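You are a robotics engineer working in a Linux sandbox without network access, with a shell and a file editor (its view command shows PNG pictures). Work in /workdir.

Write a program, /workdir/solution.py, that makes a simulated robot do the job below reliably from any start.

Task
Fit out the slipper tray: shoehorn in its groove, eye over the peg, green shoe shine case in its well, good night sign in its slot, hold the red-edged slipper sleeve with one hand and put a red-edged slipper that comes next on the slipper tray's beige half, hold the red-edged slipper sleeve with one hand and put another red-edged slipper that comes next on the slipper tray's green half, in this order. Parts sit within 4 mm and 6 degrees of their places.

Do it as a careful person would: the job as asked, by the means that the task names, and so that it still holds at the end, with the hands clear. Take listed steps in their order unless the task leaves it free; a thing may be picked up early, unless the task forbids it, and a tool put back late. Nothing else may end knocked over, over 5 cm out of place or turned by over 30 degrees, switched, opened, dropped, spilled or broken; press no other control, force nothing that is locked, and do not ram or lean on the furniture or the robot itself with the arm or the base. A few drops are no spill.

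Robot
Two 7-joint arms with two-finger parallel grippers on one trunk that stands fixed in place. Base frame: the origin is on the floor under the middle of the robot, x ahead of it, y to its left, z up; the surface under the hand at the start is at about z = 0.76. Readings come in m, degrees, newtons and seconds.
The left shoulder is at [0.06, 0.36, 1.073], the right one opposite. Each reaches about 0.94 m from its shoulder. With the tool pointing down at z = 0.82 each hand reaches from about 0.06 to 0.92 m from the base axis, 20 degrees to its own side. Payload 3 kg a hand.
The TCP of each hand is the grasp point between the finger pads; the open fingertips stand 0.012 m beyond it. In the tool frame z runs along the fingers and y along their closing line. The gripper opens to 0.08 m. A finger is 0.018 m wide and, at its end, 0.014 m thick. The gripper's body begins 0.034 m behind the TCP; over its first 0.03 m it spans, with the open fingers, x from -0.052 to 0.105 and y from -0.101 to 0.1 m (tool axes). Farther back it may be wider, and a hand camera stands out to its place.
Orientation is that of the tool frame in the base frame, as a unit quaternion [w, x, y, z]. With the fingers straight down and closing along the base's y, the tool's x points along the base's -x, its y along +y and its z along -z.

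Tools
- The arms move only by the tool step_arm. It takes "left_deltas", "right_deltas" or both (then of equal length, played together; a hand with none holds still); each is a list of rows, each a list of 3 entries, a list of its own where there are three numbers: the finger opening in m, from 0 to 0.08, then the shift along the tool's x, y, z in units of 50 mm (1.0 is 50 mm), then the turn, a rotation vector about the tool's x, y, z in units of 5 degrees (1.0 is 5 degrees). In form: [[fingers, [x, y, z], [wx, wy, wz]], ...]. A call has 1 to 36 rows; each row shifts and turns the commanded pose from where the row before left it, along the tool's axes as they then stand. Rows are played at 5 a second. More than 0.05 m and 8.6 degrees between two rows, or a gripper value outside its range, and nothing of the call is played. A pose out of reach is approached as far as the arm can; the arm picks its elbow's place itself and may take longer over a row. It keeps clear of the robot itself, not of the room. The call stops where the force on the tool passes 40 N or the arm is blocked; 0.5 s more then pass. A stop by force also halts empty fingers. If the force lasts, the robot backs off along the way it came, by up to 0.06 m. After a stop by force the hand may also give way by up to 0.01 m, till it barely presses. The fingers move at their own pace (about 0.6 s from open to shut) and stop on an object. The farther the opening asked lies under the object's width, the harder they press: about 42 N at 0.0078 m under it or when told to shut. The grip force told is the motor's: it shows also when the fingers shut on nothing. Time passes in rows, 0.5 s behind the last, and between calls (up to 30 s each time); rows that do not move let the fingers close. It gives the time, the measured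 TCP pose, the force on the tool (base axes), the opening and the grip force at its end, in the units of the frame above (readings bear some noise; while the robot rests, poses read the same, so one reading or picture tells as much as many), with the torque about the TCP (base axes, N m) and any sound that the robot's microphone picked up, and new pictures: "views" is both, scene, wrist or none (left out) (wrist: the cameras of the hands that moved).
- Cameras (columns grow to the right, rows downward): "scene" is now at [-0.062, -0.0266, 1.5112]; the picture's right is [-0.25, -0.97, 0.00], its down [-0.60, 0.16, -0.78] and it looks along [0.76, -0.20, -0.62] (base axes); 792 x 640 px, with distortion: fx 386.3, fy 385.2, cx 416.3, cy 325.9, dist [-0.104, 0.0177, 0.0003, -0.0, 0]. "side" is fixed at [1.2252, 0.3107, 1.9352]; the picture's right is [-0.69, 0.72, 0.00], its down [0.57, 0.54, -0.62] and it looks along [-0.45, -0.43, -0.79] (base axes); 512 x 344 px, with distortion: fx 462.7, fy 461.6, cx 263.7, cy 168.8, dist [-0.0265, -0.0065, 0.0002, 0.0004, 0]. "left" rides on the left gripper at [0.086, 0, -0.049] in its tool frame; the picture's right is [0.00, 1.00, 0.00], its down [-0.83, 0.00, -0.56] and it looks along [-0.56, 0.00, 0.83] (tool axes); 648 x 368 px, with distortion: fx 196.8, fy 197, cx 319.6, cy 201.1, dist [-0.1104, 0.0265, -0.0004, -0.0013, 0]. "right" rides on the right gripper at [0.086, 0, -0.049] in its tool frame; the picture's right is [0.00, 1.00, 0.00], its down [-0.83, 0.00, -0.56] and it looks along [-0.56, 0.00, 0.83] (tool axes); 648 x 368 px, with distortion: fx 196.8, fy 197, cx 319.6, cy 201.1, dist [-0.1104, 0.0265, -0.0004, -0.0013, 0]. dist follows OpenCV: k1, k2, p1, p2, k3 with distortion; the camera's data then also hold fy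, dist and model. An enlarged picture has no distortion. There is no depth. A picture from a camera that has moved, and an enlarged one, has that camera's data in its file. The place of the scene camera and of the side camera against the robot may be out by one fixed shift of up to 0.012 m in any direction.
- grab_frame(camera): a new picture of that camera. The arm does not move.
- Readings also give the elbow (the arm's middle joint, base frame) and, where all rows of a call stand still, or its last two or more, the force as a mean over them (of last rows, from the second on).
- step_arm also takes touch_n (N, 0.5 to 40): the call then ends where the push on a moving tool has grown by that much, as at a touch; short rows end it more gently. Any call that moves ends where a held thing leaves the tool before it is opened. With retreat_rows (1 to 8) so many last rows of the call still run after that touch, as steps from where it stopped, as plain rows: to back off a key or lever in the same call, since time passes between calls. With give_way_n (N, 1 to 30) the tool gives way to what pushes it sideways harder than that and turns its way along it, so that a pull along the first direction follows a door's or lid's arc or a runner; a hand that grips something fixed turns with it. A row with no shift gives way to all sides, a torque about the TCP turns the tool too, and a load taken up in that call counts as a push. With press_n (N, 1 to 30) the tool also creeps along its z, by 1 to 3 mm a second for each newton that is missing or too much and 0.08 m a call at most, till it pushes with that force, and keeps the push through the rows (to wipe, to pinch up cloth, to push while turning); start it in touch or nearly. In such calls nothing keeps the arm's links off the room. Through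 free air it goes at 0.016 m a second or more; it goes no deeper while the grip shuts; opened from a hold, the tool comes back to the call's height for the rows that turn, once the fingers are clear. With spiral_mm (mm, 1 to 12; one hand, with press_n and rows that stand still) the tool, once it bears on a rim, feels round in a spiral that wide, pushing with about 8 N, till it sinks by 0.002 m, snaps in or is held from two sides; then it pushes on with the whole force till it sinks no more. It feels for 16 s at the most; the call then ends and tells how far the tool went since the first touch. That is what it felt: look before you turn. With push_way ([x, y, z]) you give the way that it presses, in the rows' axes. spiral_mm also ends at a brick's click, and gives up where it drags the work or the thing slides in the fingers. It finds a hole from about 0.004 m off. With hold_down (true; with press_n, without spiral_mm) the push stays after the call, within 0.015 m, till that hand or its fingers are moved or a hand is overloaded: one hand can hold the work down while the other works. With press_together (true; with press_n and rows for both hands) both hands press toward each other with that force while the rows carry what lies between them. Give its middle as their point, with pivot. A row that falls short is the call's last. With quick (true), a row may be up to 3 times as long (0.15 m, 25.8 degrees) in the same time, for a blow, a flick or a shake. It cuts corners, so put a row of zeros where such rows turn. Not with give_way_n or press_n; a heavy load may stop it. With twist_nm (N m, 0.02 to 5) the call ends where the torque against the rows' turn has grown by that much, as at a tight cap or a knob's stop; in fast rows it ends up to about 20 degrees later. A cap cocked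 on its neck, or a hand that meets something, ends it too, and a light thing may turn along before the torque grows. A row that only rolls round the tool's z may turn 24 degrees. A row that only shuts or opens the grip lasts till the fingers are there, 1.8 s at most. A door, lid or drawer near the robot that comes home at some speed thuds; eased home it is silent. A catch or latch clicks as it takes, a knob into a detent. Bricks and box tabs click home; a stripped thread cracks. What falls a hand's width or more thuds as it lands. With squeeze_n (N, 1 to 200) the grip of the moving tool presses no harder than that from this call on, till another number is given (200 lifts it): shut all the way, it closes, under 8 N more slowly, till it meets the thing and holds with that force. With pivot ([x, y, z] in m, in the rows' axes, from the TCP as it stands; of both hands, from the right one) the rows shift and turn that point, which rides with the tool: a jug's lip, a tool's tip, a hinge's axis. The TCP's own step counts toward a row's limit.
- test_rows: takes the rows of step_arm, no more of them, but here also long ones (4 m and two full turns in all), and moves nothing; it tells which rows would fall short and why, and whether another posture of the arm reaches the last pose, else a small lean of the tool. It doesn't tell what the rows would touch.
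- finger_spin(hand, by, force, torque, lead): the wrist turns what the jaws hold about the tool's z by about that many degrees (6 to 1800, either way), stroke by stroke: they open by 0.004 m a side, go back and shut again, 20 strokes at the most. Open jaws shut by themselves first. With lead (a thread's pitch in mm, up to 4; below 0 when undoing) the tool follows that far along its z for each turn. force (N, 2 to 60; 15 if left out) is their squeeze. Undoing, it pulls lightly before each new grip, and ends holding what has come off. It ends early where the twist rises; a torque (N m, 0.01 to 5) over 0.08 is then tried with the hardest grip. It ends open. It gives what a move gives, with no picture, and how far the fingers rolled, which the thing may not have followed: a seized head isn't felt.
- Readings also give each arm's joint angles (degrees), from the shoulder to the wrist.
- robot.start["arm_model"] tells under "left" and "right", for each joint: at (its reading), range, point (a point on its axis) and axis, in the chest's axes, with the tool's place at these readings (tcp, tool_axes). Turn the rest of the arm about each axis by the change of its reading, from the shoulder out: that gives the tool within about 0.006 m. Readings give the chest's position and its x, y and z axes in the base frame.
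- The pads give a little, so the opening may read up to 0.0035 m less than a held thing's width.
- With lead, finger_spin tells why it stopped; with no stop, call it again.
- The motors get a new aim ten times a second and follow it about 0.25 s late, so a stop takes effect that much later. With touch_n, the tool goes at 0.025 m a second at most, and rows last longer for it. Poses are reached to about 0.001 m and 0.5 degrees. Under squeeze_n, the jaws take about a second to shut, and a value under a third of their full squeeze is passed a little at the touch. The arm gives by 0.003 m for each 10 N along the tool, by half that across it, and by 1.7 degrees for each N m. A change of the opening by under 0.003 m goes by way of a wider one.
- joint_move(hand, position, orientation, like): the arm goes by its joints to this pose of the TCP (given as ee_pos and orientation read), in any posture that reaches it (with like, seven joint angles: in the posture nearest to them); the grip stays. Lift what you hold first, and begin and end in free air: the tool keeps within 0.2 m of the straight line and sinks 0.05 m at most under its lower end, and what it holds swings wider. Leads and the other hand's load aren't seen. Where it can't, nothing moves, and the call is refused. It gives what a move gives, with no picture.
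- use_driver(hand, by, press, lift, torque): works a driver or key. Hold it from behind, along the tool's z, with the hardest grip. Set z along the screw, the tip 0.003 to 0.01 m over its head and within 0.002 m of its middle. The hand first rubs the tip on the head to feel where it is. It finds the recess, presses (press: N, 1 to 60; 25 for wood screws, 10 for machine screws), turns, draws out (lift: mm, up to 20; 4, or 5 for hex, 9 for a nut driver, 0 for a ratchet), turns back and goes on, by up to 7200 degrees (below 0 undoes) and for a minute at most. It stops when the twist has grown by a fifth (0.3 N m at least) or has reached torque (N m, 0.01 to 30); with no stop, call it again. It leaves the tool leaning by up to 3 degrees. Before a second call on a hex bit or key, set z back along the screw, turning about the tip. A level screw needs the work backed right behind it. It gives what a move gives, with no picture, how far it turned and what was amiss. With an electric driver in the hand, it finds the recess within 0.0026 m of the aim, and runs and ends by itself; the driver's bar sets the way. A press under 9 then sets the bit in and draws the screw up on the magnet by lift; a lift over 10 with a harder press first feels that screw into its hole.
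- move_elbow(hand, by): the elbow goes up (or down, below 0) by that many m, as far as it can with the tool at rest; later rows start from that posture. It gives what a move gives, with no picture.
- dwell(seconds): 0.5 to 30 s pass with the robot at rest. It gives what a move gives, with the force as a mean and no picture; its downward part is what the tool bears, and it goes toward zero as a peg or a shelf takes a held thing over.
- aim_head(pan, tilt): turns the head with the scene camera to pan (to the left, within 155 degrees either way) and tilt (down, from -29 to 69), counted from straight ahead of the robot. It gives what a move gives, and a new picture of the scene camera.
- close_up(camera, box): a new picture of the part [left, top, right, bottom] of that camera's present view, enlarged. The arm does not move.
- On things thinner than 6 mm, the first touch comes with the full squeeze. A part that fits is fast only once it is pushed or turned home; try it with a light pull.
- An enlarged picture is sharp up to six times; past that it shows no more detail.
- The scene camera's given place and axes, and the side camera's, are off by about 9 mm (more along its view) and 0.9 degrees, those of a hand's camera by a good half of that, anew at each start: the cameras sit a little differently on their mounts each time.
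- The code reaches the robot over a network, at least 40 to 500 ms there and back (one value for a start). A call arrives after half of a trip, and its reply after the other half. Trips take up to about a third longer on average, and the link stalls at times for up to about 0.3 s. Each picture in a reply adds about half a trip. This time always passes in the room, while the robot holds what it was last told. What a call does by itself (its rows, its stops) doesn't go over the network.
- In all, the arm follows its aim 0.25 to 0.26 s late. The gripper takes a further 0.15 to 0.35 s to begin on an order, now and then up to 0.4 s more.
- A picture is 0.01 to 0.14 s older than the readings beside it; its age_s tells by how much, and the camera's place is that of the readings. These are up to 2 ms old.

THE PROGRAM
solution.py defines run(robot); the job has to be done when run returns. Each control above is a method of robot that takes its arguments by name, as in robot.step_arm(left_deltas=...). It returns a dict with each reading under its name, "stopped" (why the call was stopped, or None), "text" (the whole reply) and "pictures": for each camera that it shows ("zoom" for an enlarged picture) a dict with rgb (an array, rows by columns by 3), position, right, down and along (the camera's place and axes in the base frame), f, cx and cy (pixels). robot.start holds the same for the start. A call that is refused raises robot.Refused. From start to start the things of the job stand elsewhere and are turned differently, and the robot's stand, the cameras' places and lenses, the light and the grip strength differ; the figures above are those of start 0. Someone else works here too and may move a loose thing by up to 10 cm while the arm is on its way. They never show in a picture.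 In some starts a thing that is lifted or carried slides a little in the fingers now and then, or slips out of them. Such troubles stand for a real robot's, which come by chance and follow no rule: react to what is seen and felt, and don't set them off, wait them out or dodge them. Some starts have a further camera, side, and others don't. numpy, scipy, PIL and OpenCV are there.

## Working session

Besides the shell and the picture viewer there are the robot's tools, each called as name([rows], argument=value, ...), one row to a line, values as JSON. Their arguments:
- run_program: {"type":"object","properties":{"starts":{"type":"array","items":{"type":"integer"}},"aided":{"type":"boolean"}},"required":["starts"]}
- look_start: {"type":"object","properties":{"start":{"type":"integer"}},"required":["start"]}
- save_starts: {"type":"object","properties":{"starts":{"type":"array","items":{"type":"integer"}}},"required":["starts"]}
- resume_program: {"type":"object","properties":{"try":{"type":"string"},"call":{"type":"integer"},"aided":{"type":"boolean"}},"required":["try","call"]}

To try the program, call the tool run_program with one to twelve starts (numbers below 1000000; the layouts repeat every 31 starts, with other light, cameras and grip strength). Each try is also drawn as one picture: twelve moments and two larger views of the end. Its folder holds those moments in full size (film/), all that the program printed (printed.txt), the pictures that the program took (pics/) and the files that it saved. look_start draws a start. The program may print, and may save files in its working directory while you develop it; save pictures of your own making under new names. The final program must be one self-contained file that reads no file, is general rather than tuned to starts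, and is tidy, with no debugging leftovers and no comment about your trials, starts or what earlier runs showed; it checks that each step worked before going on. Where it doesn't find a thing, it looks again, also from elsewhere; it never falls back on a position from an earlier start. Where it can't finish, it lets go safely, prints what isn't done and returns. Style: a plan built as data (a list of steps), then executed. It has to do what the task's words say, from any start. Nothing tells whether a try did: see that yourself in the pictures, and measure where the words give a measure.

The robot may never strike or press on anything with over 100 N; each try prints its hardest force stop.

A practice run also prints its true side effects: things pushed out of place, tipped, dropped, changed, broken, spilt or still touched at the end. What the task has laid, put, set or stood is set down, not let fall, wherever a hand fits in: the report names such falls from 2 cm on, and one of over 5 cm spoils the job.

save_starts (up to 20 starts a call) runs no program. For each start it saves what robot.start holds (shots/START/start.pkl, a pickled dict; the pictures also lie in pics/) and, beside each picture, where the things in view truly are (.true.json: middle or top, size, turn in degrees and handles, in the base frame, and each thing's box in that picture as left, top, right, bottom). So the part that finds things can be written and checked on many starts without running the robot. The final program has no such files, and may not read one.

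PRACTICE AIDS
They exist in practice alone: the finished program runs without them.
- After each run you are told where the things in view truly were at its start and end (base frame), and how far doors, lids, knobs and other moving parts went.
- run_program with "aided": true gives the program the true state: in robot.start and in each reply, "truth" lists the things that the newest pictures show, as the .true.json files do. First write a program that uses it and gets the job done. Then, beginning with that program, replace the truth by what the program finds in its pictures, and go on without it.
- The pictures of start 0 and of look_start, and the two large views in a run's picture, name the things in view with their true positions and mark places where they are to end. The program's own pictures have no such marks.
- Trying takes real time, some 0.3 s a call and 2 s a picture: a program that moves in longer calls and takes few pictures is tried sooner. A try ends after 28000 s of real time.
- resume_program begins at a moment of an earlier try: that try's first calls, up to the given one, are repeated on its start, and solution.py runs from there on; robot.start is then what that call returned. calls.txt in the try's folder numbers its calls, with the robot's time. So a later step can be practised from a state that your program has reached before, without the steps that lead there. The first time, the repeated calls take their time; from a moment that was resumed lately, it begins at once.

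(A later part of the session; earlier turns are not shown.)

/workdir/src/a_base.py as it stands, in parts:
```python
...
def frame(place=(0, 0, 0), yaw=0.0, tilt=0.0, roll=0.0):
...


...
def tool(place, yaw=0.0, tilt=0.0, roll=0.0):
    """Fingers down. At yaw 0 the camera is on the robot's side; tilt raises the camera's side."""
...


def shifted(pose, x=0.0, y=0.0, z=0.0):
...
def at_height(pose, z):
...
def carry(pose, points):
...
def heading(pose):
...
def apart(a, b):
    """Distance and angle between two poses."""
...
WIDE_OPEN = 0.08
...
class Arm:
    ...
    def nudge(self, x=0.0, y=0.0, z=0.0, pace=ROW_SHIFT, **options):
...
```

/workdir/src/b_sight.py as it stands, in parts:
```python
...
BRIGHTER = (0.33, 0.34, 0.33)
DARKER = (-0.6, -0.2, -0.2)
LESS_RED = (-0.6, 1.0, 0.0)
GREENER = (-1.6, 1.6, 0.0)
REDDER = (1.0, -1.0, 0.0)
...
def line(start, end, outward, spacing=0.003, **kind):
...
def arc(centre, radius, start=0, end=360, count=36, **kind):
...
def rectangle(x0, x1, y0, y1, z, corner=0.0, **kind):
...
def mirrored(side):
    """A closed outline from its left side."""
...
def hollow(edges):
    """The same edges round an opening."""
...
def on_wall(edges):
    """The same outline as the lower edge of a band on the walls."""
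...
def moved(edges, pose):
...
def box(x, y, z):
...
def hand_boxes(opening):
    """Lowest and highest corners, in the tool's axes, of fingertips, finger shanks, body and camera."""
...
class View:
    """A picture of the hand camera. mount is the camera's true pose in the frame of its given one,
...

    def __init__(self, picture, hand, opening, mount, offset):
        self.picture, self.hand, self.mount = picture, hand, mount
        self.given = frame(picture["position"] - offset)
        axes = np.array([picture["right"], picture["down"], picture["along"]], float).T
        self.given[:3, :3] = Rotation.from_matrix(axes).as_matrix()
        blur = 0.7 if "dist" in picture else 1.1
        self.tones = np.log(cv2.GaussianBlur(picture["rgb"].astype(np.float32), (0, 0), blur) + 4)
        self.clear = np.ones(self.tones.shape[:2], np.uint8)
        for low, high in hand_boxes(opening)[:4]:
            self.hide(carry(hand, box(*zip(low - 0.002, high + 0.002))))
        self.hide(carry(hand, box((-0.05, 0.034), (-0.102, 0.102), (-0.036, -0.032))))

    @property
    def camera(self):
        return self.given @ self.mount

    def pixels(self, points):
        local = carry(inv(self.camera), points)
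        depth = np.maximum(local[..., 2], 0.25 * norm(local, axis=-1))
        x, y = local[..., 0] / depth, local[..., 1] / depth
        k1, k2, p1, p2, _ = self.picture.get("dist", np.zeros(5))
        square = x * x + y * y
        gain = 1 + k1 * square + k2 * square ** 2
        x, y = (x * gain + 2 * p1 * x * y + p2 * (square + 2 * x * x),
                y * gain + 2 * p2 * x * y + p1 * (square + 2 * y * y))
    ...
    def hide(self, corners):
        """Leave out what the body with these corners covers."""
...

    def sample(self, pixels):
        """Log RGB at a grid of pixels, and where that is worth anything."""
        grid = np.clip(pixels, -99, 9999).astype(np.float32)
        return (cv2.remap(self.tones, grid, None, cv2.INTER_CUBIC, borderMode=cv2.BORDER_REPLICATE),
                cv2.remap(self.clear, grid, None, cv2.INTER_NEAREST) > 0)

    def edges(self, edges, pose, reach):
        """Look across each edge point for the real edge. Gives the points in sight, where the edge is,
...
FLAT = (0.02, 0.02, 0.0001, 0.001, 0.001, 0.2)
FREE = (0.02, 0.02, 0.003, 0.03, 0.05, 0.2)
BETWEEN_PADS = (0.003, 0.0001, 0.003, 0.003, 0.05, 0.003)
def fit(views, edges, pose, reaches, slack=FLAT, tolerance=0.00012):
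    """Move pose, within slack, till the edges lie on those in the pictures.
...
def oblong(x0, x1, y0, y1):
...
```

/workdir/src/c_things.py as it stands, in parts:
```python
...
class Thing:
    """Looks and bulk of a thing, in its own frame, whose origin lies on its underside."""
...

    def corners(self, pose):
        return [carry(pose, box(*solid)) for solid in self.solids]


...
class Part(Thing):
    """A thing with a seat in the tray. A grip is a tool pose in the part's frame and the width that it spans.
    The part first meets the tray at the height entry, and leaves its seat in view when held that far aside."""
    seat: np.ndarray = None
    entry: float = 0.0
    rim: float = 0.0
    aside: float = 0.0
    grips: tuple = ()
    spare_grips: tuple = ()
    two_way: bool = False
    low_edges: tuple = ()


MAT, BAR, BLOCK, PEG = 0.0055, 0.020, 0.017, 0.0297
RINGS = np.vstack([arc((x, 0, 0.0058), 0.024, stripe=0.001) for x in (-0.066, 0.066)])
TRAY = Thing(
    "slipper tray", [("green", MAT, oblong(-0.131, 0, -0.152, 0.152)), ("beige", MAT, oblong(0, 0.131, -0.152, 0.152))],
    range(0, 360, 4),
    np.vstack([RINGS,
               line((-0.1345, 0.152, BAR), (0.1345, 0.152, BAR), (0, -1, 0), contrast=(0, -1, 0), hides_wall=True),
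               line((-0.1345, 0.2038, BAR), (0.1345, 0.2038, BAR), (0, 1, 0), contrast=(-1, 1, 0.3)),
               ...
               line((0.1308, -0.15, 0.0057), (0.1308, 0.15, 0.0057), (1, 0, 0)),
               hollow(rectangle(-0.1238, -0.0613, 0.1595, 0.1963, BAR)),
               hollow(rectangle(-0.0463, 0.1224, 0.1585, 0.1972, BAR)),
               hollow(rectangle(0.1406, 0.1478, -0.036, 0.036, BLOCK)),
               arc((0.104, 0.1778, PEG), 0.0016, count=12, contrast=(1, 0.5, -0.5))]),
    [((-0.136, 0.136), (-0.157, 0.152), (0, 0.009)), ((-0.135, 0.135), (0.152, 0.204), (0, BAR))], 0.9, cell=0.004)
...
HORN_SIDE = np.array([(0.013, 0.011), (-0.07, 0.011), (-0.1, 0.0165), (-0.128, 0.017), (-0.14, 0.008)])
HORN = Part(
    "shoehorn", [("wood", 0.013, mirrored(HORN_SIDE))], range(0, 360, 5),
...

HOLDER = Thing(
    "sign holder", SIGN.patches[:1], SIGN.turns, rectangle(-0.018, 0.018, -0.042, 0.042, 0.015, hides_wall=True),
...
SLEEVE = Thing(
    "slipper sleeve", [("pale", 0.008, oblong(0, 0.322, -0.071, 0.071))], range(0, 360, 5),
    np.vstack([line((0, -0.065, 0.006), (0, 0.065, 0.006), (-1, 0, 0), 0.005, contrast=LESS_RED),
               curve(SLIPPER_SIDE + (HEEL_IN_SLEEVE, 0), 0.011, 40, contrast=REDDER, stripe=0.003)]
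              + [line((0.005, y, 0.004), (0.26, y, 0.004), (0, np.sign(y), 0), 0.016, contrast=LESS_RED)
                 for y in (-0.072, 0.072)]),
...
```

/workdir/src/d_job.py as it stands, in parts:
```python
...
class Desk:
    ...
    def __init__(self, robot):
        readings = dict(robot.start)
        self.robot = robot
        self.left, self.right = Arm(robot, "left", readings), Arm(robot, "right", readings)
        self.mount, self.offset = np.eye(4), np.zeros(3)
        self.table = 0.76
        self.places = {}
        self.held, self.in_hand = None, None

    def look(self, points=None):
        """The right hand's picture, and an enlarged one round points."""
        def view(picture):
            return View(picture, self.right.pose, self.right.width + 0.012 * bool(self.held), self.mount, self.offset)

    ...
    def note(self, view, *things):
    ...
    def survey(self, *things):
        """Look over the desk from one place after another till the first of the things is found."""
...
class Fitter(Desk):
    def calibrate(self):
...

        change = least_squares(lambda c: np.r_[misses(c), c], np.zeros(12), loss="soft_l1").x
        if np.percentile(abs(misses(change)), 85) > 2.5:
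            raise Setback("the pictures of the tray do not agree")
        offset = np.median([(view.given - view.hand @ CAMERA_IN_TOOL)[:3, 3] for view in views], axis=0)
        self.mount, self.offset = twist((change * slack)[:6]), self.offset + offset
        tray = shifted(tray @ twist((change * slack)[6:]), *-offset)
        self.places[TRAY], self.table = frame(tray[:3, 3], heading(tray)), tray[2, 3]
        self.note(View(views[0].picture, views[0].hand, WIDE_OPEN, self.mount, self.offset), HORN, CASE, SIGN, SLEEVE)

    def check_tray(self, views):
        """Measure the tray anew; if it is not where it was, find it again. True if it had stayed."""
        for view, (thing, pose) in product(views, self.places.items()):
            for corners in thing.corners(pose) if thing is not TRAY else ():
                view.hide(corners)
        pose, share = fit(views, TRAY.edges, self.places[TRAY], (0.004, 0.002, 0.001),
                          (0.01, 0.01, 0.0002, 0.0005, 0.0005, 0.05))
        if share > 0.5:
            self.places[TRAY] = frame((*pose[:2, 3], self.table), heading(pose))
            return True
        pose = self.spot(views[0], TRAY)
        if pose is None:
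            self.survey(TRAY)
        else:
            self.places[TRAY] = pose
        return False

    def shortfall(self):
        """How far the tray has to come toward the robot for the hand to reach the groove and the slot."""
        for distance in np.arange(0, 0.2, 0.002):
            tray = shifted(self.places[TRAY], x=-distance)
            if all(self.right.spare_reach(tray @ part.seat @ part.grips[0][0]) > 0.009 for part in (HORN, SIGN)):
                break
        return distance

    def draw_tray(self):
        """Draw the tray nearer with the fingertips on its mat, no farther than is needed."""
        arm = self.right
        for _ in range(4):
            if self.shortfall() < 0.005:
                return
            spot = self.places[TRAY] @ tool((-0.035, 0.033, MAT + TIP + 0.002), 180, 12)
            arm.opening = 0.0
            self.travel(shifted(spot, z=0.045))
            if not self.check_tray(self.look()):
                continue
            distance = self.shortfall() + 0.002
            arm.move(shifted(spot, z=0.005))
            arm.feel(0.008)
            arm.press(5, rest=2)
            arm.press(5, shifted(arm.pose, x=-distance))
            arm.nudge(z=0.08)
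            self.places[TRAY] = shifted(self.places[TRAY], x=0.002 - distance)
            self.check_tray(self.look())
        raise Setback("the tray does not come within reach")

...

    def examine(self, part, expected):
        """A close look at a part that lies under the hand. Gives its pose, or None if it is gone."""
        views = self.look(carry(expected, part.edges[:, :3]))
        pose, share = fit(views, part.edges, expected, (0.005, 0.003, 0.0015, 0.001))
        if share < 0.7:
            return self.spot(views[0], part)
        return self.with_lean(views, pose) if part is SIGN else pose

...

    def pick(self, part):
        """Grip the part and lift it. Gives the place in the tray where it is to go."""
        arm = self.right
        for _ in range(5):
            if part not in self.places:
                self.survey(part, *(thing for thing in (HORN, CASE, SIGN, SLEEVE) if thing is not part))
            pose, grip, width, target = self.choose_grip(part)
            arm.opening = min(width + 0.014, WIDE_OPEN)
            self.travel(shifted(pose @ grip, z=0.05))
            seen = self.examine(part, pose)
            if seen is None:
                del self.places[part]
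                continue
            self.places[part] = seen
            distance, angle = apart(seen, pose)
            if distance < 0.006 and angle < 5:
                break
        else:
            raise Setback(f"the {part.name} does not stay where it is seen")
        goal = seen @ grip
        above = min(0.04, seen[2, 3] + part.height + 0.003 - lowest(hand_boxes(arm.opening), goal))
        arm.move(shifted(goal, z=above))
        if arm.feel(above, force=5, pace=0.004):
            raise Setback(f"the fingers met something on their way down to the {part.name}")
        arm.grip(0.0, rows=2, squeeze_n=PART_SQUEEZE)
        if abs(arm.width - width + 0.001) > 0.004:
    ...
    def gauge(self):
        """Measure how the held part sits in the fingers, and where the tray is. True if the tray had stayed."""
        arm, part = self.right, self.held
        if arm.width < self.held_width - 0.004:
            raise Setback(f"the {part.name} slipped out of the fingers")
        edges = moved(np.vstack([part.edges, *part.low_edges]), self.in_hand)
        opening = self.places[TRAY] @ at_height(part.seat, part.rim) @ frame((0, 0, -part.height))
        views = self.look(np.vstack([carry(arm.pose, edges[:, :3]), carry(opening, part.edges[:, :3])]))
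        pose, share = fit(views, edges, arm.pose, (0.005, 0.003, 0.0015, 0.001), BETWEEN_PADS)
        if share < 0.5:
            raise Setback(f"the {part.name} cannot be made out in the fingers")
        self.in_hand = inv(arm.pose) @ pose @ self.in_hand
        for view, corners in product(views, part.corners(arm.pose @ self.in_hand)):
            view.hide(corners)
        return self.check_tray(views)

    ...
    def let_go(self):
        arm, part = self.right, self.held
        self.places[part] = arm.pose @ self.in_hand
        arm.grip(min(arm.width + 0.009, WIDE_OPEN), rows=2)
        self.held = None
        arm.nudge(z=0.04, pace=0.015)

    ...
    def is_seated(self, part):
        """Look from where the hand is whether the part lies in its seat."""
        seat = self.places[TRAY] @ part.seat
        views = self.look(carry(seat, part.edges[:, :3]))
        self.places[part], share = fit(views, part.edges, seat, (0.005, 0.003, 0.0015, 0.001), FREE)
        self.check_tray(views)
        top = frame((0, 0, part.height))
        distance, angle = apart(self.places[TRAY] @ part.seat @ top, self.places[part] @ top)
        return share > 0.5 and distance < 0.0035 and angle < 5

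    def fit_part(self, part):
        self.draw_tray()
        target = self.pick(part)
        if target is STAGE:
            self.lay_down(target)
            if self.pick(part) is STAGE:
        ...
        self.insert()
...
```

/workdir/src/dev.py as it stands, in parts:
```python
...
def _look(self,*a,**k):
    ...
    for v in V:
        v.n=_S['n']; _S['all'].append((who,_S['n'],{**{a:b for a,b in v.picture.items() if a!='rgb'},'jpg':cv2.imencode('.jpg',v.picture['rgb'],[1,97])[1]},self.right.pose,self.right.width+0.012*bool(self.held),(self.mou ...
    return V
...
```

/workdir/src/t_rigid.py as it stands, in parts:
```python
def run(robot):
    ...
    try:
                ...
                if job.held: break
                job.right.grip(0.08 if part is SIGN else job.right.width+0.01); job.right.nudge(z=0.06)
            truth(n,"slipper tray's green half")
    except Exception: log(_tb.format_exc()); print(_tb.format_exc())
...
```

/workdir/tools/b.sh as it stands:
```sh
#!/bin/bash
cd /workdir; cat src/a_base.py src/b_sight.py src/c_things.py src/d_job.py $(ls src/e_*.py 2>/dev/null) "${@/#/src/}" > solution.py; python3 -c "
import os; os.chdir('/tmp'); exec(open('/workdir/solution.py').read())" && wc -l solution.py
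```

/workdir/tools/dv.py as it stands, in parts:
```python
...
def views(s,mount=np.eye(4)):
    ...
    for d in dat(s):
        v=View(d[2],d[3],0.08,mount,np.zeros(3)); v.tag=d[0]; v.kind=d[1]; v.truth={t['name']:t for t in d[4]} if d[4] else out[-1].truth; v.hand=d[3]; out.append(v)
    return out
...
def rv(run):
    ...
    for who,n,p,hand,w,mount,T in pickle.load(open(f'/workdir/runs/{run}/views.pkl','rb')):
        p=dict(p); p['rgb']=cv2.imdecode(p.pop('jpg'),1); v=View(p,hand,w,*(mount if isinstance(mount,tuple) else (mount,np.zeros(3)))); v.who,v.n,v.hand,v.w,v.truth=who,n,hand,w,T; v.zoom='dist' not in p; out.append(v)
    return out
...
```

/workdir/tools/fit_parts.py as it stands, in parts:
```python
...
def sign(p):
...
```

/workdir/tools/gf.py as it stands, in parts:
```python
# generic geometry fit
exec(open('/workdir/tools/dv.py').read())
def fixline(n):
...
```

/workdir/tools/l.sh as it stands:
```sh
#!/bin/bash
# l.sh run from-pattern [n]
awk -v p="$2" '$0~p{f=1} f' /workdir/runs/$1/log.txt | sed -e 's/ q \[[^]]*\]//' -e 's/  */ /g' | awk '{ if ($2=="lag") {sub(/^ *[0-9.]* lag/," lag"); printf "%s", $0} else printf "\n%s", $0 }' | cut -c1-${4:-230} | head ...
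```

View /workdir/view/m.png

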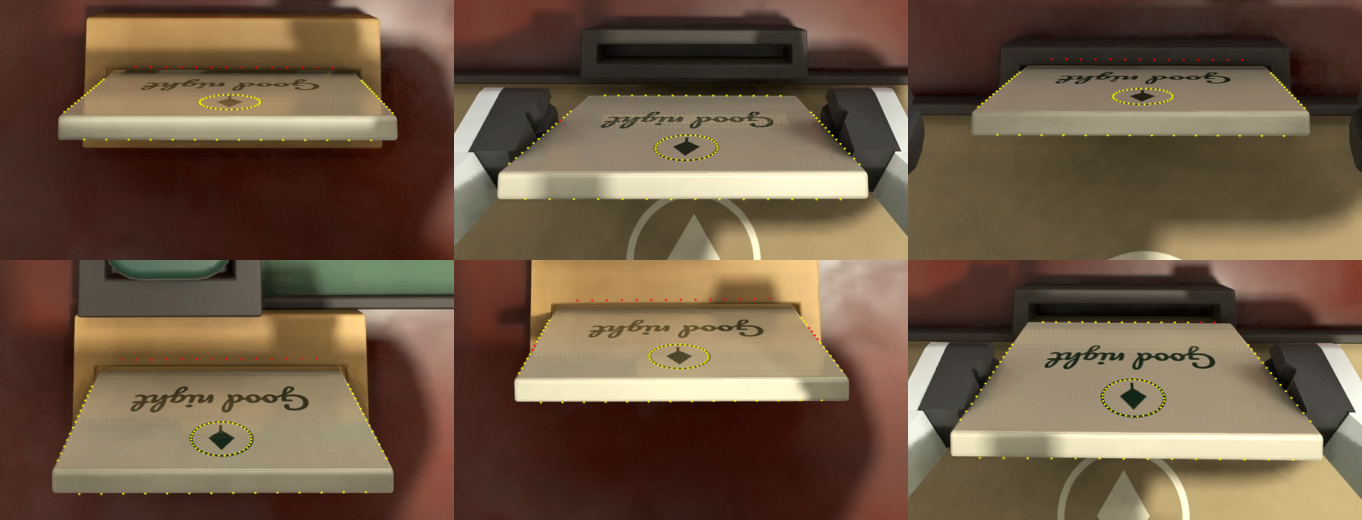

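```bash
cd /workdir; python3 - <<'E'
def sub(f,a,b,cnt=1):
    s=open(f).read(); assert a in s,(f,a); open(f,'w').write(s.replace(a,b,cnt))
def cut(f,a,b,new):
    s=open(f).read(); i=s.index(a); j=s.index(b,i); open(f,'w').write(s[:i]+new+s[j:])
B='src/b_sight.py'; C='src/c_things.py'; D='src/d_job.py'
sub(B,'''DARKER = (-0.6, -0.2, -0.2)
''','''DARKER = (-0.6, -0.2, -0.2)
PALER = (0.0, 0.2, 0.8)
''')
sub(B,'def __init__(self, picture, hand, opening, mount, offset):','def __init__(self, picture, hand, mount, offset):')
sub(B,'''        for low, high in hand_boxes(opening)[:4]:
            self.hide(carry(hand, box(*zip(low - 0.002, high + 0.002))))
''','')
sub(B,'''    def sample(self, pixels):''','''    def hide_fingers(self, opening):
        for low, high in hand_boxes(opening)[:4]:
            self.hide(carry(self.hand, box(*zip(low - 0.002, high + 0.002))))

    def sample(self, pixels):''')
sub(C,'''    low_edges: tuple = ()
''','''    leans: tuple = (0,)
    near_edges: np.ndarray = None
    held_edges: np.ndarray = None
''')
sub(C,'hollow(rectangle(-0.1238, -0.0613, 0.1595, 0.1963, BAR))','hollow(rectangle(-0.1243, -0.0613, 0.1596, 0.1963, BAR))')
sub(C,'hollow(rectangle(-0.0463, 0.1224, 0.1585, 0.1972, BAR))','hollow(rectangle(-0.0463, 0.1223, 0.1588, 0.1972, BAR))')
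sub(C,'hollow(rectangle(0.1406, 0.1478, -0.036, 0.036, BLOCK)),\n               arc((0.104, 0.1778, PEG), 0.0016, count=12, contrast=(1, 0.5, -0.5))]),','hollow(rectangle(0.1406, 0.1476, -0.036, 0.036, BLOCK))]),')
sub(C,'MAT, BAR, BLOCK, PEG = 0.0055, 0.020, 0.017, 0.0297','MAT, BAR, BLOCK, PEG = 0.0055, 0.0199, 0.0169, 0.0297')
cut(C,'HORN = Part(','HOLDER = Thing(','''HORN_EDGES = np.vstack([line((-0.0697, y, 0.0155), (0.013, y, 0.0155), (0, np.sign(y), 0), hides_wall=True) for y in (-0.011, 0.011)]
                       + [line((0.013, -0.011, 0.0155), (0.013, 0.011, 0.0155), (1, 0, 0), 0.0015, hides_wall=True),
                          hollow(arc((0, 0, 0.0155), 0.0042, count=24))])
HORN = Part(
    "shoehorn", [("wood", 0.013, mirrored(HORN_SIDE))], range(0, 360, 5), HORN_EDGES,
    [((-0.07, 0.013), (-0.011, 0.011), (0, 0.016)), ((-0.14, -0.07), (-0.0175, 0.0175), (0, 0.016))], 1.4,
    seat=frame((0.104, 0.1779, 0.012)), entry=PEG, rim=BAR, near_edges=HORN_EDGES, held_edges=HORN_EDGES,
    grips=[(tool((x, 0, 0.0195), 180, 25), 0.022) for x in (-0.054, -0.042)],
    spare_grips=[(tool((x, 0, 0.017), yaw, 0, roll), 0.022)
                 for roll in (0, 8, -8) for x in (-0.056, -0.04) for yaw in (0, 180)])

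CASE_EMBLEM = arc((0, 0, 0.026), 0.00725, stripe=0.00045)
CASE_TOP = rectangle(-0.0296, 0.0296, -0.0163, 0.0163, 0.0238, 0.01, contrast=GREENER, hides_wall=True)
CASE_SEAM = on_wall(rectangle(-0.03, 0.03, -0.0166, 0.0166, 0.0118, 0.01, contrast=DARKER))
CASE_FOOT = on_wall(rectangle(-0.0299, 0.0299, -0.017, 0.017, 0.0001, 0.01))
CASE = Part(
    "shoe shine case", [("green", 0.024, oblong(-0.029, 0.029, -0.016, 0.016))], range(0, 180, 6),
    np.vstack([CASE_EMBLEM, CASE_TOP]), [((-0.03, 0.03), (-0.017, 0.017), (0, 0.026))], 0.7,
    seat=frame((-0.0928, 0.1779, 0.012)), entry=BAR, rim=BAR, aside=0.04, two_way=True,
    near_edges=np.vstack([CASE_EMBLEM, CASE_TOP, CASE_SEAM]), held_edges=np.vstack([CASE_EMBLEM, CASE_SEAM, CASE_FOOT]),
    grips=[(tool((0, 0, 0.0228 + 0.00012 * tilt), yaw, tilt), width) for tilt in (12, 24, 0)
           for yaw, width in ((180, 0.034), (0, 0.034), (90, 0.06), (-90, 0.06))])

# The sign's faces look along x, and the camera is on the +x side when it is gripped. It may lean in its slot.
SIGN_FACE = np.vstack([moved(arc((0, 0, 0), 0.0068, stripe=0.0004, contrast=DARKER), frame((0.0025, 0, 0.0431), tilt=90)),
                       line((-0.0023, -0.035, 0.055), (-0.0023, 0.035, 0.055), (-1, 0, 0), contrast=PALER)]
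                      + [line((0.002, y, 0.014), (0.002, y, 0.053), (0, np.sign(y), 0), contrast=PALER) for y in (-0.035, 0.035)])
SIGN = Part(
    "good night sign", [("wood", 0.012, oblong(-0.018, 0.018, -0.042, 0.042)),
                        ("pale", 0.06, oblong(-0.002, 0.002, -0.034, 0.034))], range(0, 180, 4),
    rectangle(-0.0025, 0.0025, -0.035, 0.035, 0.055, spacing=0.002),
    [((-0.0025, 0.0025), (-0.035, 0.035), (0, 0.055))], 1.05, stands_on=0.0048,
    seat=frame((0.1441, 0, 0.005)), entry=BLOCK, rim=BLOCK, aside=0.012, two_way=True, leans=(0, -9, 9),
    near_edges=SIGN_FACE,
    held_edges=np.vstack([SIGN_FACE, line((0.0025, -0.035, 0.0004), (0.0025, 0.035, 0.0004), (0, 0, -1), 0.002, contrast=PALER)]),
    grips=[(tool((0, 0, 0.04), 180, 40), 0.07)])

''')
sub(C,'''    def corners(self, pose):''','''    @property
    def top(self):
        return frame((0, 0, self.height))

    def corners(self, pose):''')
sub(D,'''            return View(picture, self.right.pose, self.right.width + 0.012 * bool(self.held), self.mount, self.offset)''',
'''            seen = View(picture, self.right.pose, self.mount, self.offset)
            if not self.held:
                seen.hide_fingers(self.right.width)
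            return seen''')
sub(D,'''        self.note(View(views[0].picture, views[0].hand, WIDE_OPEN, self.mount, self.offset), HORN, CASE, SIGN, SLEEVE)''',
'''        views[0].mount, views[0].given = self.mount, shifted(views[0].given, *-offset)
        self.note(views[0], HORN, CASE, SIGN, SLEEVE)''')
sub(D,'''        self.places = {}
''','''        self.places, self.in_tray = {}, set()
''')
cut(D,'    def check_tray(','    def shortfall(','''    def set_tray(self, pose):
        pose = frame((*pose[:2, 3], self.table), heading(pose))
        for thing in self.in_tray:
            self.places[thing] = pose @ inv(self.places[TRAY]) @ self.places[thing]
        self.places[TRAY] = pose

    def check_tray(self, views):
        """Measure the tray anew; if it is not near where it was, find it again. True if it had stayed."""
        for view, (thing, pose) in product(views, self.places.items()):
            for corners in thing.corners(pose) if thing is not TRAY else ():
                view.hide(corners)
        fits = []
        for x, y in ((0, 0), (0.007, 0), (-0.007, 0), (0, 0.007), (0, -0.007)):
            fits.append(fit(views, TRAY.edges, shifted(self.places[TRAY], x, y), (0.004, 0.002, 0.001), ON_TABLE))
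            if fits[-1][1] > 0.82:
                break
        pose, share = max(fits, key=lambda result: result[1])
        if share < 0.62:
            known = self.places[TRAY]
            self.survey(TRAY)
            pose, self.places[TRAY] = self.places[TRAY], known
        self.set_tray(pose)
        return share >= 0.62

''')
sub(B,'''FREE = (''','''ON_TABLE = (0.01, 0.01, 0.0002, 0.0005, 0.0005, 0.05)
FREE = (''')
sub(D,'self.places[TRAY] = shifted(self.places[TRAY], x=0.002 - distance)','self.set_tray(shifted(self.places[TRAY], x=0.004 - distance))')
sub(D,'distance = self.shortfall() + 0.002','distance = self.shortfall() + 0.003')
cut(D,'    def examine(','    def pick(','''    def examine(self, views, part, expected):
        """The pose of a part that lies near the expected one in pictures from close by, else None."""
        top = frame((expected @ part.top)[:3, 3], heading(expected))
        for lean in part.leans:
            pose, share = fit(views, part.near_edges, top @ frame(tilt=lean) @ inv(part.top), (0.005, 0.003, 0.0015, 0.001),
                              LEANING if part is SIGN else FLAT)
            if share > 0.72:
                return pose
        return None

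''')
sub(B,'''FREE = (''','''LEANING = (0.005, 0.005, 0.0002, 0.001, 0.05, 0.1)
FREE = (''')
sub(D,'''            seen = self.examine(part, pose)
            if seen is None:
                del self.places[part]
                continue
            self.places[part] = seen
            distance, angle = apart(seen, pose)
            if distance < 0.006 and angle < 5:
                break
''','''            views = self.look(carry(pose, part.near_edges[:, :3]))
            seen = self.examine(views, part, pose)
            if seen is None:
                del self.places[part]
                self.note(views[0], part)
                continue
            self.places[part] = seen
            if apart(seen @ grip, pose @ grip)[0] < 0.006 and abs(heading(inv(seen) @ pose)) < 5:
                break
''')
sub(D,'''        del self.places[part]
        arm.nudge(z=0.016''','''        del self.places[part]
        self.in_tray.discard(part)
        arm.nudge(z=0.016''')
sub(D,'''        edges = moved(np.vstack([part.edges, *part.low_edges]), self.in_hand)
        opening = self.places[TRAY] @ at_height(part.seat, part.rim) @ frame((0, 0, -part.height))
''','''        edges = moved(part.held_edges, self.in_hand)
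        opening = self.places[TRAY] @ at_height(part.seat, part.rim) @ inv(part.top)
''')
sub(D,'''            view.hide(corners)
        return self.check_tray(views)''','''            view.hide(corners)
            view.hide_fingers(arm.width)
        return self.check_tray(views)''')
sub(D,'''        self.places[part] = arm.pose @ self.in_hand
''','''        self.places[part] = arm.pose @ self.in_hand
        self.in_tray.add(part)
''')
cut(D,'        views = self.look(carry(seat, part.edges[:, :3]))','    def fit_part(','''        views = self.look(carry(seat, part.near_edges[:, :3]))
        pose, share = fit(views, part.near_edges, seat, (0.005, 0.003, 0.0015, 0.001), FREE)
        self.places[part] = pose
        self.check_tray(views)
        distance, angle = apart(self.places[TRAY] @ part.seat @ part.top, pose @ part.top)
        self.places[part] = pose
        return share > 0.6 and distance < 0.0035 and angle < 5

''')
V='src/dev.py'
sub(V,"self.right.width+0.012*bool(self.held)","self.right.width+1*bool(self.held)")
T='tools/dv.py'
sub(T,"v=View(d[2],d[3],0.08,mount,np.zeros(3))","v=View(d[2],d[3],mount,np.zeros(3)); v.hide_fingers(0.08)")
sub(T,"v=View(p,hand,w,*(mount if isinstance(mount,tuple) else (mount,np.zeros(3))));","v=View(p,hand,*(mount if isinstance(mount,tuple) else (mount,np.zeros(3)))); (w<0.5 and v.hide_fingers(w));")
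sub('src/t_rigid.py',"job.right.nudge(z=0.06)","job.right.nudge(z=0.06)\n")
E
tools/b.sh dev.py t_rigid.py
```

```text
1009 solution.py
```

run_program(starts=[0,6,11,13,5,23], aided=true)

```text
start 0: the program ran to its end; ended at 100 s after 54 calls; force stops 0; side effects: none; picture: runs/022_start0/film.png
truly, at the start (base frame, m): shoehorn middle [0.48, -0.258, 0.768], turned -5.0 degrees; shoe shine case middle [0.607, -0.334, 0.773], turned 150.0 degrees; good night sign middle [0.598, -0.147, 0.792], turned -112.0 degrees; red-edged slipper middle [0.59, 0.096, 0.773]; red-edged slipper sleeve middle [0.59, 0.074, 0.769]; slipper tray's beige half top [0.89, -0.324, 0.765], turned -90.0 degrees; red-edged slipper middle [0.59, 0.095, 0.764]; slipper tray's green half top [0.759, -0.324, 0.765], turned -90.0 degrees; coaster middle [0.76, 0.145, 0.763], turned -90.0 degrees; sign holder middle [0.598, -0.147, 0.767], turned -112.0 degrees; coaster middle [0.76, 0.27, 0.763], turned -90.0 degrees; sponge middle [0.755, -0.02, 0.776]
truly, at the end (base frame, m): shoehorn middle [0.851, -0.146, 0.78], turned -90.0 degrees; shoe shine case middle [0.719, -0.209, 0.778], turned 126.0 degrees; good night sign middle [0.598, -0.147, 0.792], turned -112.0 degrees; red-edged slipper middle [0.59, 0.096, 0.773]; red-edged slipper sleeve middle [0.59, 0.074, 0.769]; slipper tray's beige half top [0.874, -0.324, 0.765], turned -91.0 degrees; red-edged slipper middle [0.59, 0.095, 0.764]; slipper tray's green half top [0.743, -0.323, 0.765], turned -91.0 degrees; sponge middle [0.755, -0.02, 0.776]; slipper tray middle [0.818, -0.299, 0.775], turned -91.0 degrees; sign holder middle [0.598, -0.147, 0.767], turned -112.0 degrees; coaster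 middle [0.76, 0.145, 0.763], turned -90.0 degrees; wooden tray middle [0.99, 0.115, 0.791], turned -90.0 degrees; coaster middle [0.76, 0.27, 0.763], turned -90.0 degrees; night light middle [1.135, -0.36, 0.835], turned -90.0 degrees
OK shoehorn
FAIL the right arm did not arrive: stopped in row 11 (right hand): the held thing left the tool; the commanded pose is now the measured one

start 6: the program ran to its end; ended at 146 s after 109 calls; force stops 0; side effects: none; picture: runs/022_start6/film.png
truly, at the start (base frame, m): shoehorn middle [0.528, -0.052, 0.768], turned -12.0 degrees; shoe shine case middle [0.626, -0.118, 0.773], turned -101.0 degrees; good night sign middle [0.655, -0.009, 0.792], turned -90.0 degrees; red-edged slipper middle [0.59, 0.246, 0.773]; red-edged slipper sleeve middle [0.59, 0.224, 0.769]; slipper tray's beige half top [0.89, -0.174, 0.765], turned -90.0 degrees; red-edged slipper middle [0.59, 0.245, 0.764]; slipper tray's green half top [0.759, -0.174, 0.765], turned -90.0 degrees; sign holder middle [0.655, -0.009, 0.767], turned -90.0 degrees; coaster middle [0.76, 0.295, 0.763], turned -90.0 degrees; sponge middle [0.755, 0.13, 0.776]; slipper tray middle [0.834, -0.15, 0.775], turned -90.0 degrees; coaster middle [0.76, 0.42, 0.763], turned -90.0 degrees
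truly, at the end (base frame, m): shoehorn middle [0.829, 0.0, 0.78], turned -92.0 degrees; shoe shine case middle [0.697, 0.006, 0.785], turned -92.0 degrees; good night sign middle [0.924, -0.182, 0.792], turned -93.0 degrees; red-edged slipper middle [0.59, 0.246, 0.773]; red-edged slipper sleeve middle [0.59, 0.224, 0.769]; slipper tray's beige half top [0.846, -0.178, 0.765], turned -93.0 degrees; red-edged slipper middle [0.59, 0.245, 0.764]; slipper tray's green half top [0.715, -0.172, 0.765], turned -93.0 degrees; slipper tray middle [0.79, -0.152, 0.775], turned -93.0 degrees; night light middle [1.135, -0.21, 0.835], turned -90.0 degrees; water bottle middle [1.1, -0.37, 0.847], turned -110.0 degrees; lid middle [1.1, -0.37, 0.931], turned -110.0 degrees; water bottle middle [1.105, -0.44, 0.847], turned -95.0 degrees; lid middle [1.105, -0.44, 0.931], turned -95.0 degrees; sign holder middle [0.634, -0.006, 0.767], turned -93.0 degrees; slipper sleeve middle [0.95, -0.529, 0.769]
OK shoehorn
OK shoe shine case
OK good night sign

start 11: the program ran to its end; ended at 75 s after 45 calls; force stops 0; side effects: none; picture: runs/022_start11/film.png
truly, at the start (base frame, m): shoehorn middle [0.58, -0.35, 0.768], turned -81.0 degrees; shoe shine case middle [0.515, -0.257, 0.773], turned 81.0 degrees; good night sign middle [0.617, -0.168, 0.792], turned -62.0 degrees; red-edged slipper middle [0.59, 0.095, 0.764]; red-edged slipper sleeve middle [0.59, 0.074, 0.769]; slipper tray's beige half top [0.89, -0.324, 0.765], turned -90.0 degrees; red-edged slipper middle [0.59, 0.096, 0.773]; slipper tray's green half top [0.759, -0.324, 0.765], turned -90.0 degrees; sign holder middle [0.617, -0.168, 0.767], turned -62.0 degrees; sponge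 middle [0.755, -0.02, 0.776]
truly, at the end (base frame, m): shoehorn middle [0.847, -0.148, 0.78], turned -91.0 degrees; shoe shine case middle [0.515, -0.257, 0.773], turned 84.0 degrees; good night sign middle [0.617, -0.168, 0.792], turned -62.0 degrees; red-edged slipper middle [0.59, 0.095, 0.764]; red-edged slipper sleeve middle [0.59, 0.074, 0.769]; slipper tray's beige half top [0.868, -0.327, 0.765], turned -91.0 degrees; red-edged slipper middle [0.59, 0.096, 0.773]; slipper tray's green half top [0.738, -0.324, 0.765], turned -91.0 degrees; sign holder middle [0.617, -0.168, 0.767], turned -62.0 degrees; slipper tray middle [0.812, -0.302, 0.775], turned -91.0 degrees; sponge middle [0.755, -0.02, 0.776]
OK shoehorn
FAIL the right arm did not arrive: stopped in row 2 (right hand): the held thing left the tool; the commanded pose is now the measured one

start 13: the program ran to its end; ended at 139 s after 92 calls; force stops 0; side effects: none; picture: runs/022_start13/film.png
truly, at the start (base frame, m): shoehorn middle [0.538, -0.203, 0.768], turned -165.0 degrees; shoe shine case middle [0.63, -0.301, 0.773], turned -82.0 degrees; good night sign middle [0.632, -0.166, 0.792], turned -97.0 degrees; red-edged slipper middle [0.59, 0.096, 0.773]; red-edged slipper sleeve middle [0.59, 0.074, 0.769]; slipper tray's beige half top [0.89, -0.324, 0.765], turned -90.0 degrees; red-edged slipper middle [0.59, 0.095, 0.764]; slipper tray's green half top [0.759, -0.324, 0.765], turned -90.0 degrees; sign holder middle [0.632, -0.166, 0.767], turned -97.0 degrees
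truly, at the end (base frame, m): shoehorn middle [0.851, -0.145, 0.78], turned -90.0 degrees; shoe shine case middle [0.717, -0.144, 0.785], turned -91.0 degrees; good night sign middle [0.952, -0.324, 0.792], turned -91.0 degrees; red-edged slipper middle [0.59, 0.096, 0.773]; red-edged slipper sleeve middle [0.59, 0.074, 0.769]; slipper tray's beige half top [0.874, -0.324, 0.765], turned -90.0 degrees; red-edged slipper middle [0.59, 0.095, 0.764]; slipper tray's green half top [0.743, -0.323, 0.765], turned -90.0 degrees; slipper tray middle [0.817, -0.3, 0.775], turned -90.0 degrees; night light middle [1.135, -0.36, 0.835], turned -90.0 degrees; water bottle middle [1.1, -0.52, 0.847], turned -110.0 degrees; lid middle [1.1, -0.52, 0.931], turned -110.0 degrees; water bottle middle [1.105, -0.59, 0.847], turned -95.0 degrees; lid middle [1.105, -0.59, 0.931], turned -95.0 degrees; sign holder middle [0.632, -0.166, 0.767], turned -97.0 degrees; water bottle middle [1.1, -0.66, 0.847], turned -80.0 degrees
OK shoehorn
OK shoe shine case
OK good night sign

start 5: the program ran to its end; ended at 104 s after 78 calls; force stops 0; side effects: shoe sponge is still touched; picture: runs/022_start5/film.png
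truly, at the start (base frame, m): shoehorn middle [0.469, 0.039, 0.768], turned 1.0 degrees; shoe shine case middle [0.536, 0.024, 0.773], turned 4.0 degrees; good night sign middle [0.648, 0.0, 0.792], turned -88.0 degrees; red-edged slipper middle [0.59, 0.246, 0.773]; red-edged slipper sleeve middle [0.59, 0.224, 0.769]; slipper tray's beige half top [0.89, -0.174, 0.765], turned -90.0 degrees; red-edged slipper middle [0.59, 0.245, 0.764]; slipper tray's green half top [0.759, -0.174, 0.765], turned -90.0 degrees; coaster middle [0.76, 0.295, 0.763], turned -90.0 degrees; sponge middle [0.755, 0.13, 0.776]; coaster middle [0.76, 0.42, 0.763], turned -90.0 degrees; sign holder middle [0.648, 0.0, 0.767], turned -88.0 degrees; slipper tray middle [0.834, -0.15, 0.775], turned -90.0 degrees; wooden tray middle [0.99, 0.265, 0.791], turned -90.0 degrees
truly, at the end (base frame, m): shoehorn middle [0.831, 0.003, 0.78], turned -92.0 degrees; shoe shine case middle [0.735, 0.005, 0.845], turned -89.0 degrees; good night sign middle [0.638, 0.002, 0.792], turned -92.0 degrees; red-edged slipper middle [0.59, 0.246, 0.773]; red-edged slipper sleeve middle [0.59, 0.224, 0.769]; slipper tray's beige half top [0.852, -0.175, 0.765], turned -92.0 degrees; red-edged slipper middle [0.59, 0.245, 0.764]; slipper tray's green half top [0.721, -0.172, 0.765], turned -92.0 degrees; sign holder middle [0.638, 0.002, 0.767], turned -92.0 degrees; sponge middle [0.755, 0.13, 0.776]; slipper tray middle [0.796, -0.15, 0.775], turned -92.0 degrees; coaster middle [0.76, 0.295, 0.763], turned -90.0 degrees; wooden tray middle [0.99, 0.265, 0.791], turned -90.0 degrees; coaster middle [0.76, 0.42, 0.763], turned -90.0 degrees
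OK shoehorn
FAIL the right arm did not arrive: out of reach

start 23: the program ran to its end; ended at 136 s after 86 calls; force stops 0; side effects: none; picture: runs/022_start23/film.png
truly, at the start (base frame, m): shoehorn middle [0.516, -0.181, 0.768], turned -79.0 degrees; shoe shine case middle [0.605, -0.266, 0.773], turned 46.0 degrees; good night sign middle [0.65, -0.171, 0.792], turned -96.0 degrees; red-edged slipper middle [0.59, 0.096, 0.773]; red-edged slipper sleeve middle [0.59, 0.074, 0.769]; slipper tray's beige half top [0.89, -0.324, 0.765], turned -90.0 degrees; red-edged slipper middle [0.59, 0.095, 0.764]; slipper tray's green half top [0.759, -0.324, 0.765], turned -90.0 degrees; coaster middle [0.76, 0.145, 0.763], turned -90.0 degrees; sponge middle [0.755, -0.02, 0.776]; sign holder middle [0.65, -0.171, 0.767], turned -96.0 degrees; coaster middle [0.76, 0.27, 0.763], turned -90.0 degrees
truly, at the end (base frame, m): shoehorn middle [0.849, -0.148, 0.78], turned -91.0 degrees; shoe shine case middle [0.716, -0.147, 0.785], turned 89.0 degrees; good night sign middle [0.948, -0.33, 0.792], turned -91.0 degrees; red-edged slipper middle [0.59, 0.096, 0.773]; red-edged slipper sleeve middle [0.59, 0.074, 0.769]; slipper tray's beige half top [0.87, -0.328, 0.765], turned -91.0 degrees; red-edged slipper middle [0.59, 0.095, 0.764]; slipper tray's green half top [0.739, -0.325, 0.765], turned -91.0 degrees; slipper tray middle [0.814, -0.303, 0.775], turned -91.0 degrees; night light middle [1.135, -0.36, 0.835], turned -90.0 degrees; water bottle middle [1.1, -0.52, 0.847], turned -110.0 degrees; lid middle [1.1, -0.52, 0.931], turned -110.0 degrees; water bottle middle [1.105, -0.59, 0.847], turned -95.0 degrees; lid middle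 [1.105, -0.59, 0.931], turned -95.0 degrees; sign holder middle [0.65, -0.17, 0.767], turned -96.0 degrees; slipper sleeve middle [0.95, -0.679, 0.769]
OK shoehorn
OK shoe shine case
OK good night sign
```

```bash
cd /workdir; tools/l.sh 022_start0 "== shoe shine" 12 200; tools/l.sh 022_start11 "== shoe shine" 10 200;  tools/l.sh 022_start5 "== shoe shine" 36 200; grep -c "feel<insert" runs/022_*/log.txt
```

```text
 82.3 == shoe shine case
 88.2 #47 move<travel<pick r 15 [ 607.6 -334.2 833.4 60.1 11.6 -0.1] F [0.5, -0.5, 0.2] w48.3  lag [ 0.4 -0.2 -1. ] [ 0.3 -0.3 -0.1]
 88.2 fit examine #49 share 0.94 change [ 0.5 0.5 -0. -0. 0. -0.8] at [ 607. -333.3 760.2 -0. 0. 59.5]
 90.8 #50 move<pick<fit_part r 1 [ 607.4 -333.9 803.3 59.3 12.2 0.2] F [0.7, 0.5, 0.9] w48.3  lag [ 0.4 -0.6 -0.1] [-0. 0.3 -0.2]
 92.7 #51 feel<pick<fit_part r 5 [ 607.2 -333.9 784.5 59.4 12.2 0.2] F [-0.3, 0.6, 1.2] w48.3  lag [ 0.1 -0.4 0.1] [-0. 0.2 -0. ]
 95.0 #52 grip<pick<fit_part r 2 [ 607.1 -333.9 784.5 59.4 12.2 0.2] F [0.2, 0.2, -0.3] w33.6  lag [-0.1 -0.3 0.1] [-0. 0.1 -0. ]
 96.5 #53 move<nudge<pick r 3 [ 607.2 -333.7 800.5 59.4 12.2 0.2] F [0.0, 0.3, -0.5] w33.6  lag [ 0.1 -0. 0.1] [-0. 0.1 -0. ]
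 99.8 #54 move<travel<insert r 11 [ 756.8 -144.9 822.6 -0.6 12.1 0.1] F [-0.8, -0.3, 0.5] w9.6 STOP stopped in row 11 (right hand): the held thing left the tool; the comm  lag [-0.7 1. -0.6] [-0.2 -0.
 99.8 FAIL the right arm did not arrive: stopped in row 11 (right hand): the held thing left the tool; the commanded pose is now the measured one


 61.6 == shoe shine case
 66.4 #38 move<travel<pick r 10 [ 515.7 -257.5 835. 171.7 12. 0.2] F [0.0, 0.2, -0.8] w48.2  lag [ 0.3 -0.5 0.4] [-0.2 0. 0. ]
 66.4 fit examine #40 share 0.93 change [-1.6 -0.1 -0. -0. -0. -0.3] at [ 513.8 -256.9 760.3 -0. -0. -8.7]
 68.7 #41 move<pick<fit_part r 1 [ 513.4 -256.8 804.7 171.6 12.1 0.1] F [0.0, 0.1, 0.7] w48.2  lag [-0.4 0.1 1.2] [-0.2 -0.1 0.2]
 70.6 #42 feel<pick<fit_part r 5 [ 513.3 -256.6 785.2 171.3 12. 0.2] F [-0.8, 0.5, -0.5] w48.2  lag [-0.4 0.3 0.3] [-0.2 0.1 -0.2]
 72.7 #43 grip<pick<fit_part r 2 [ 513.3 -256.6 785.3 171.4 12. 0.1] F [0.3, -0.8, -0.5] w33.4  lag [-0.3 0.2 0.3] [-0. 0. -0.]
 74.1 #44 move<nudge<pick r 3 [ 514.4 -256.9 800.6 171.3 12. 0.2] F [0.4, -0.6, -0.8] w33.6  lag [ 0.9 -0.2 -0.5] [-0.1 0. -0.1]
 75.3 #45 move<travel<insert r 9 [ 515.3 -257.4 808.7 171.2 12. 0. ] F [-0.1, -0.2, 0.9] w0.0 STOP stopped in row 2 (right hand): the held thing left the tool; the comma  lag [-157.2 -112.8 -15.3] [ 0
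 75.3 FAIL the right arm did not arrive: stopped in row 2 (right hand): the held thing left the tool; the commanded pose is now the measured one


 88.0 == shoe shine case
 91.9 #67 move<travel<pick r 13 [533.7 13.3 833.7 94.5 11.9 -0.1] F [-0.4, 0.1, 0.9] w48.8  lag [-2.9 -0.6 -0.6] [ 0.1 -0.1 -0.1]
 91.9 fit examine #69 share 0.38 change [ 0.7 -0.1 0. -0. -0. -0.9] at [536.7 14.6 760. 0. -0. 93.7]
 91.9 spot shoe shine case [536.2 23.4 760. -0. 0. 93.7]
 93.9 #71 move<travel<pick r 1 [536. 22.6 834. 93.7 11.9 -0. ] F [0.6, -0.1, 1.0] w48.8  lag [-0.2 -0.8 -0.2] [ 0.1 -0. 0. ]
 93.9 fit examine #73 share 0.97 change [ 0.1 0. 0. 0. -0. 0.4] at [536.2 23.5 760. 0. -0. 94.1]
 95.3 #74 move<pick<fit_part r 1 [536. 23.1 802.8 94.3 11.9 -0. ] F [0.1, 0.1, -0.6] w48.8  lag [-0.2 -0.4 -0.4] [ 0.1 -0. 0.2]
 96.9 #75 feel<pick<fit_part r 5 [535.9 23.8 784.1 94.3 11.9 -0. ] F [-0.4, -0.4, 0.1] w48.8  lag [-0.2 0.4 -0. ] [ 0.1 -0. 0.2]
 98.9 #76 grip<pick<fit_part r 2 [536. 23.8 783.9 94.3 11.9 -0. ] F [0.9, 0.5, -0.8] w33.5  lag [-0. 0.3 -0.2] [ 0.1 -0. 0.1]
 100.1 #77 move<nudge<pick r 3 [536.2 23.4 800.7 94.3 11.9 -0. ] F [0.0, -0.2, 0.4] w33.5  lag [ 0.2 -0.2 0.6] [ 0. -0. 0.1]
 103.7 #78 move<travel<insert r 16 [734.9 4.8 860. 0.9 12.1 -0.1] F [0.4, -0.1, -1.0] w33.5  lag [-4.3 -0.4 37.4] [-0.1 0.2 2.2]
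 103.7 FAIL the right arm did not arrive: out of reach

runs/022_start0/log.txt:1
runs/022_start11/log.txt:1
runs/022_start13/log.txt:5
runs/022_start23/log.txt:3
runs/022_start5/log.txt:1
runs/022_start6/log.txt:3
```

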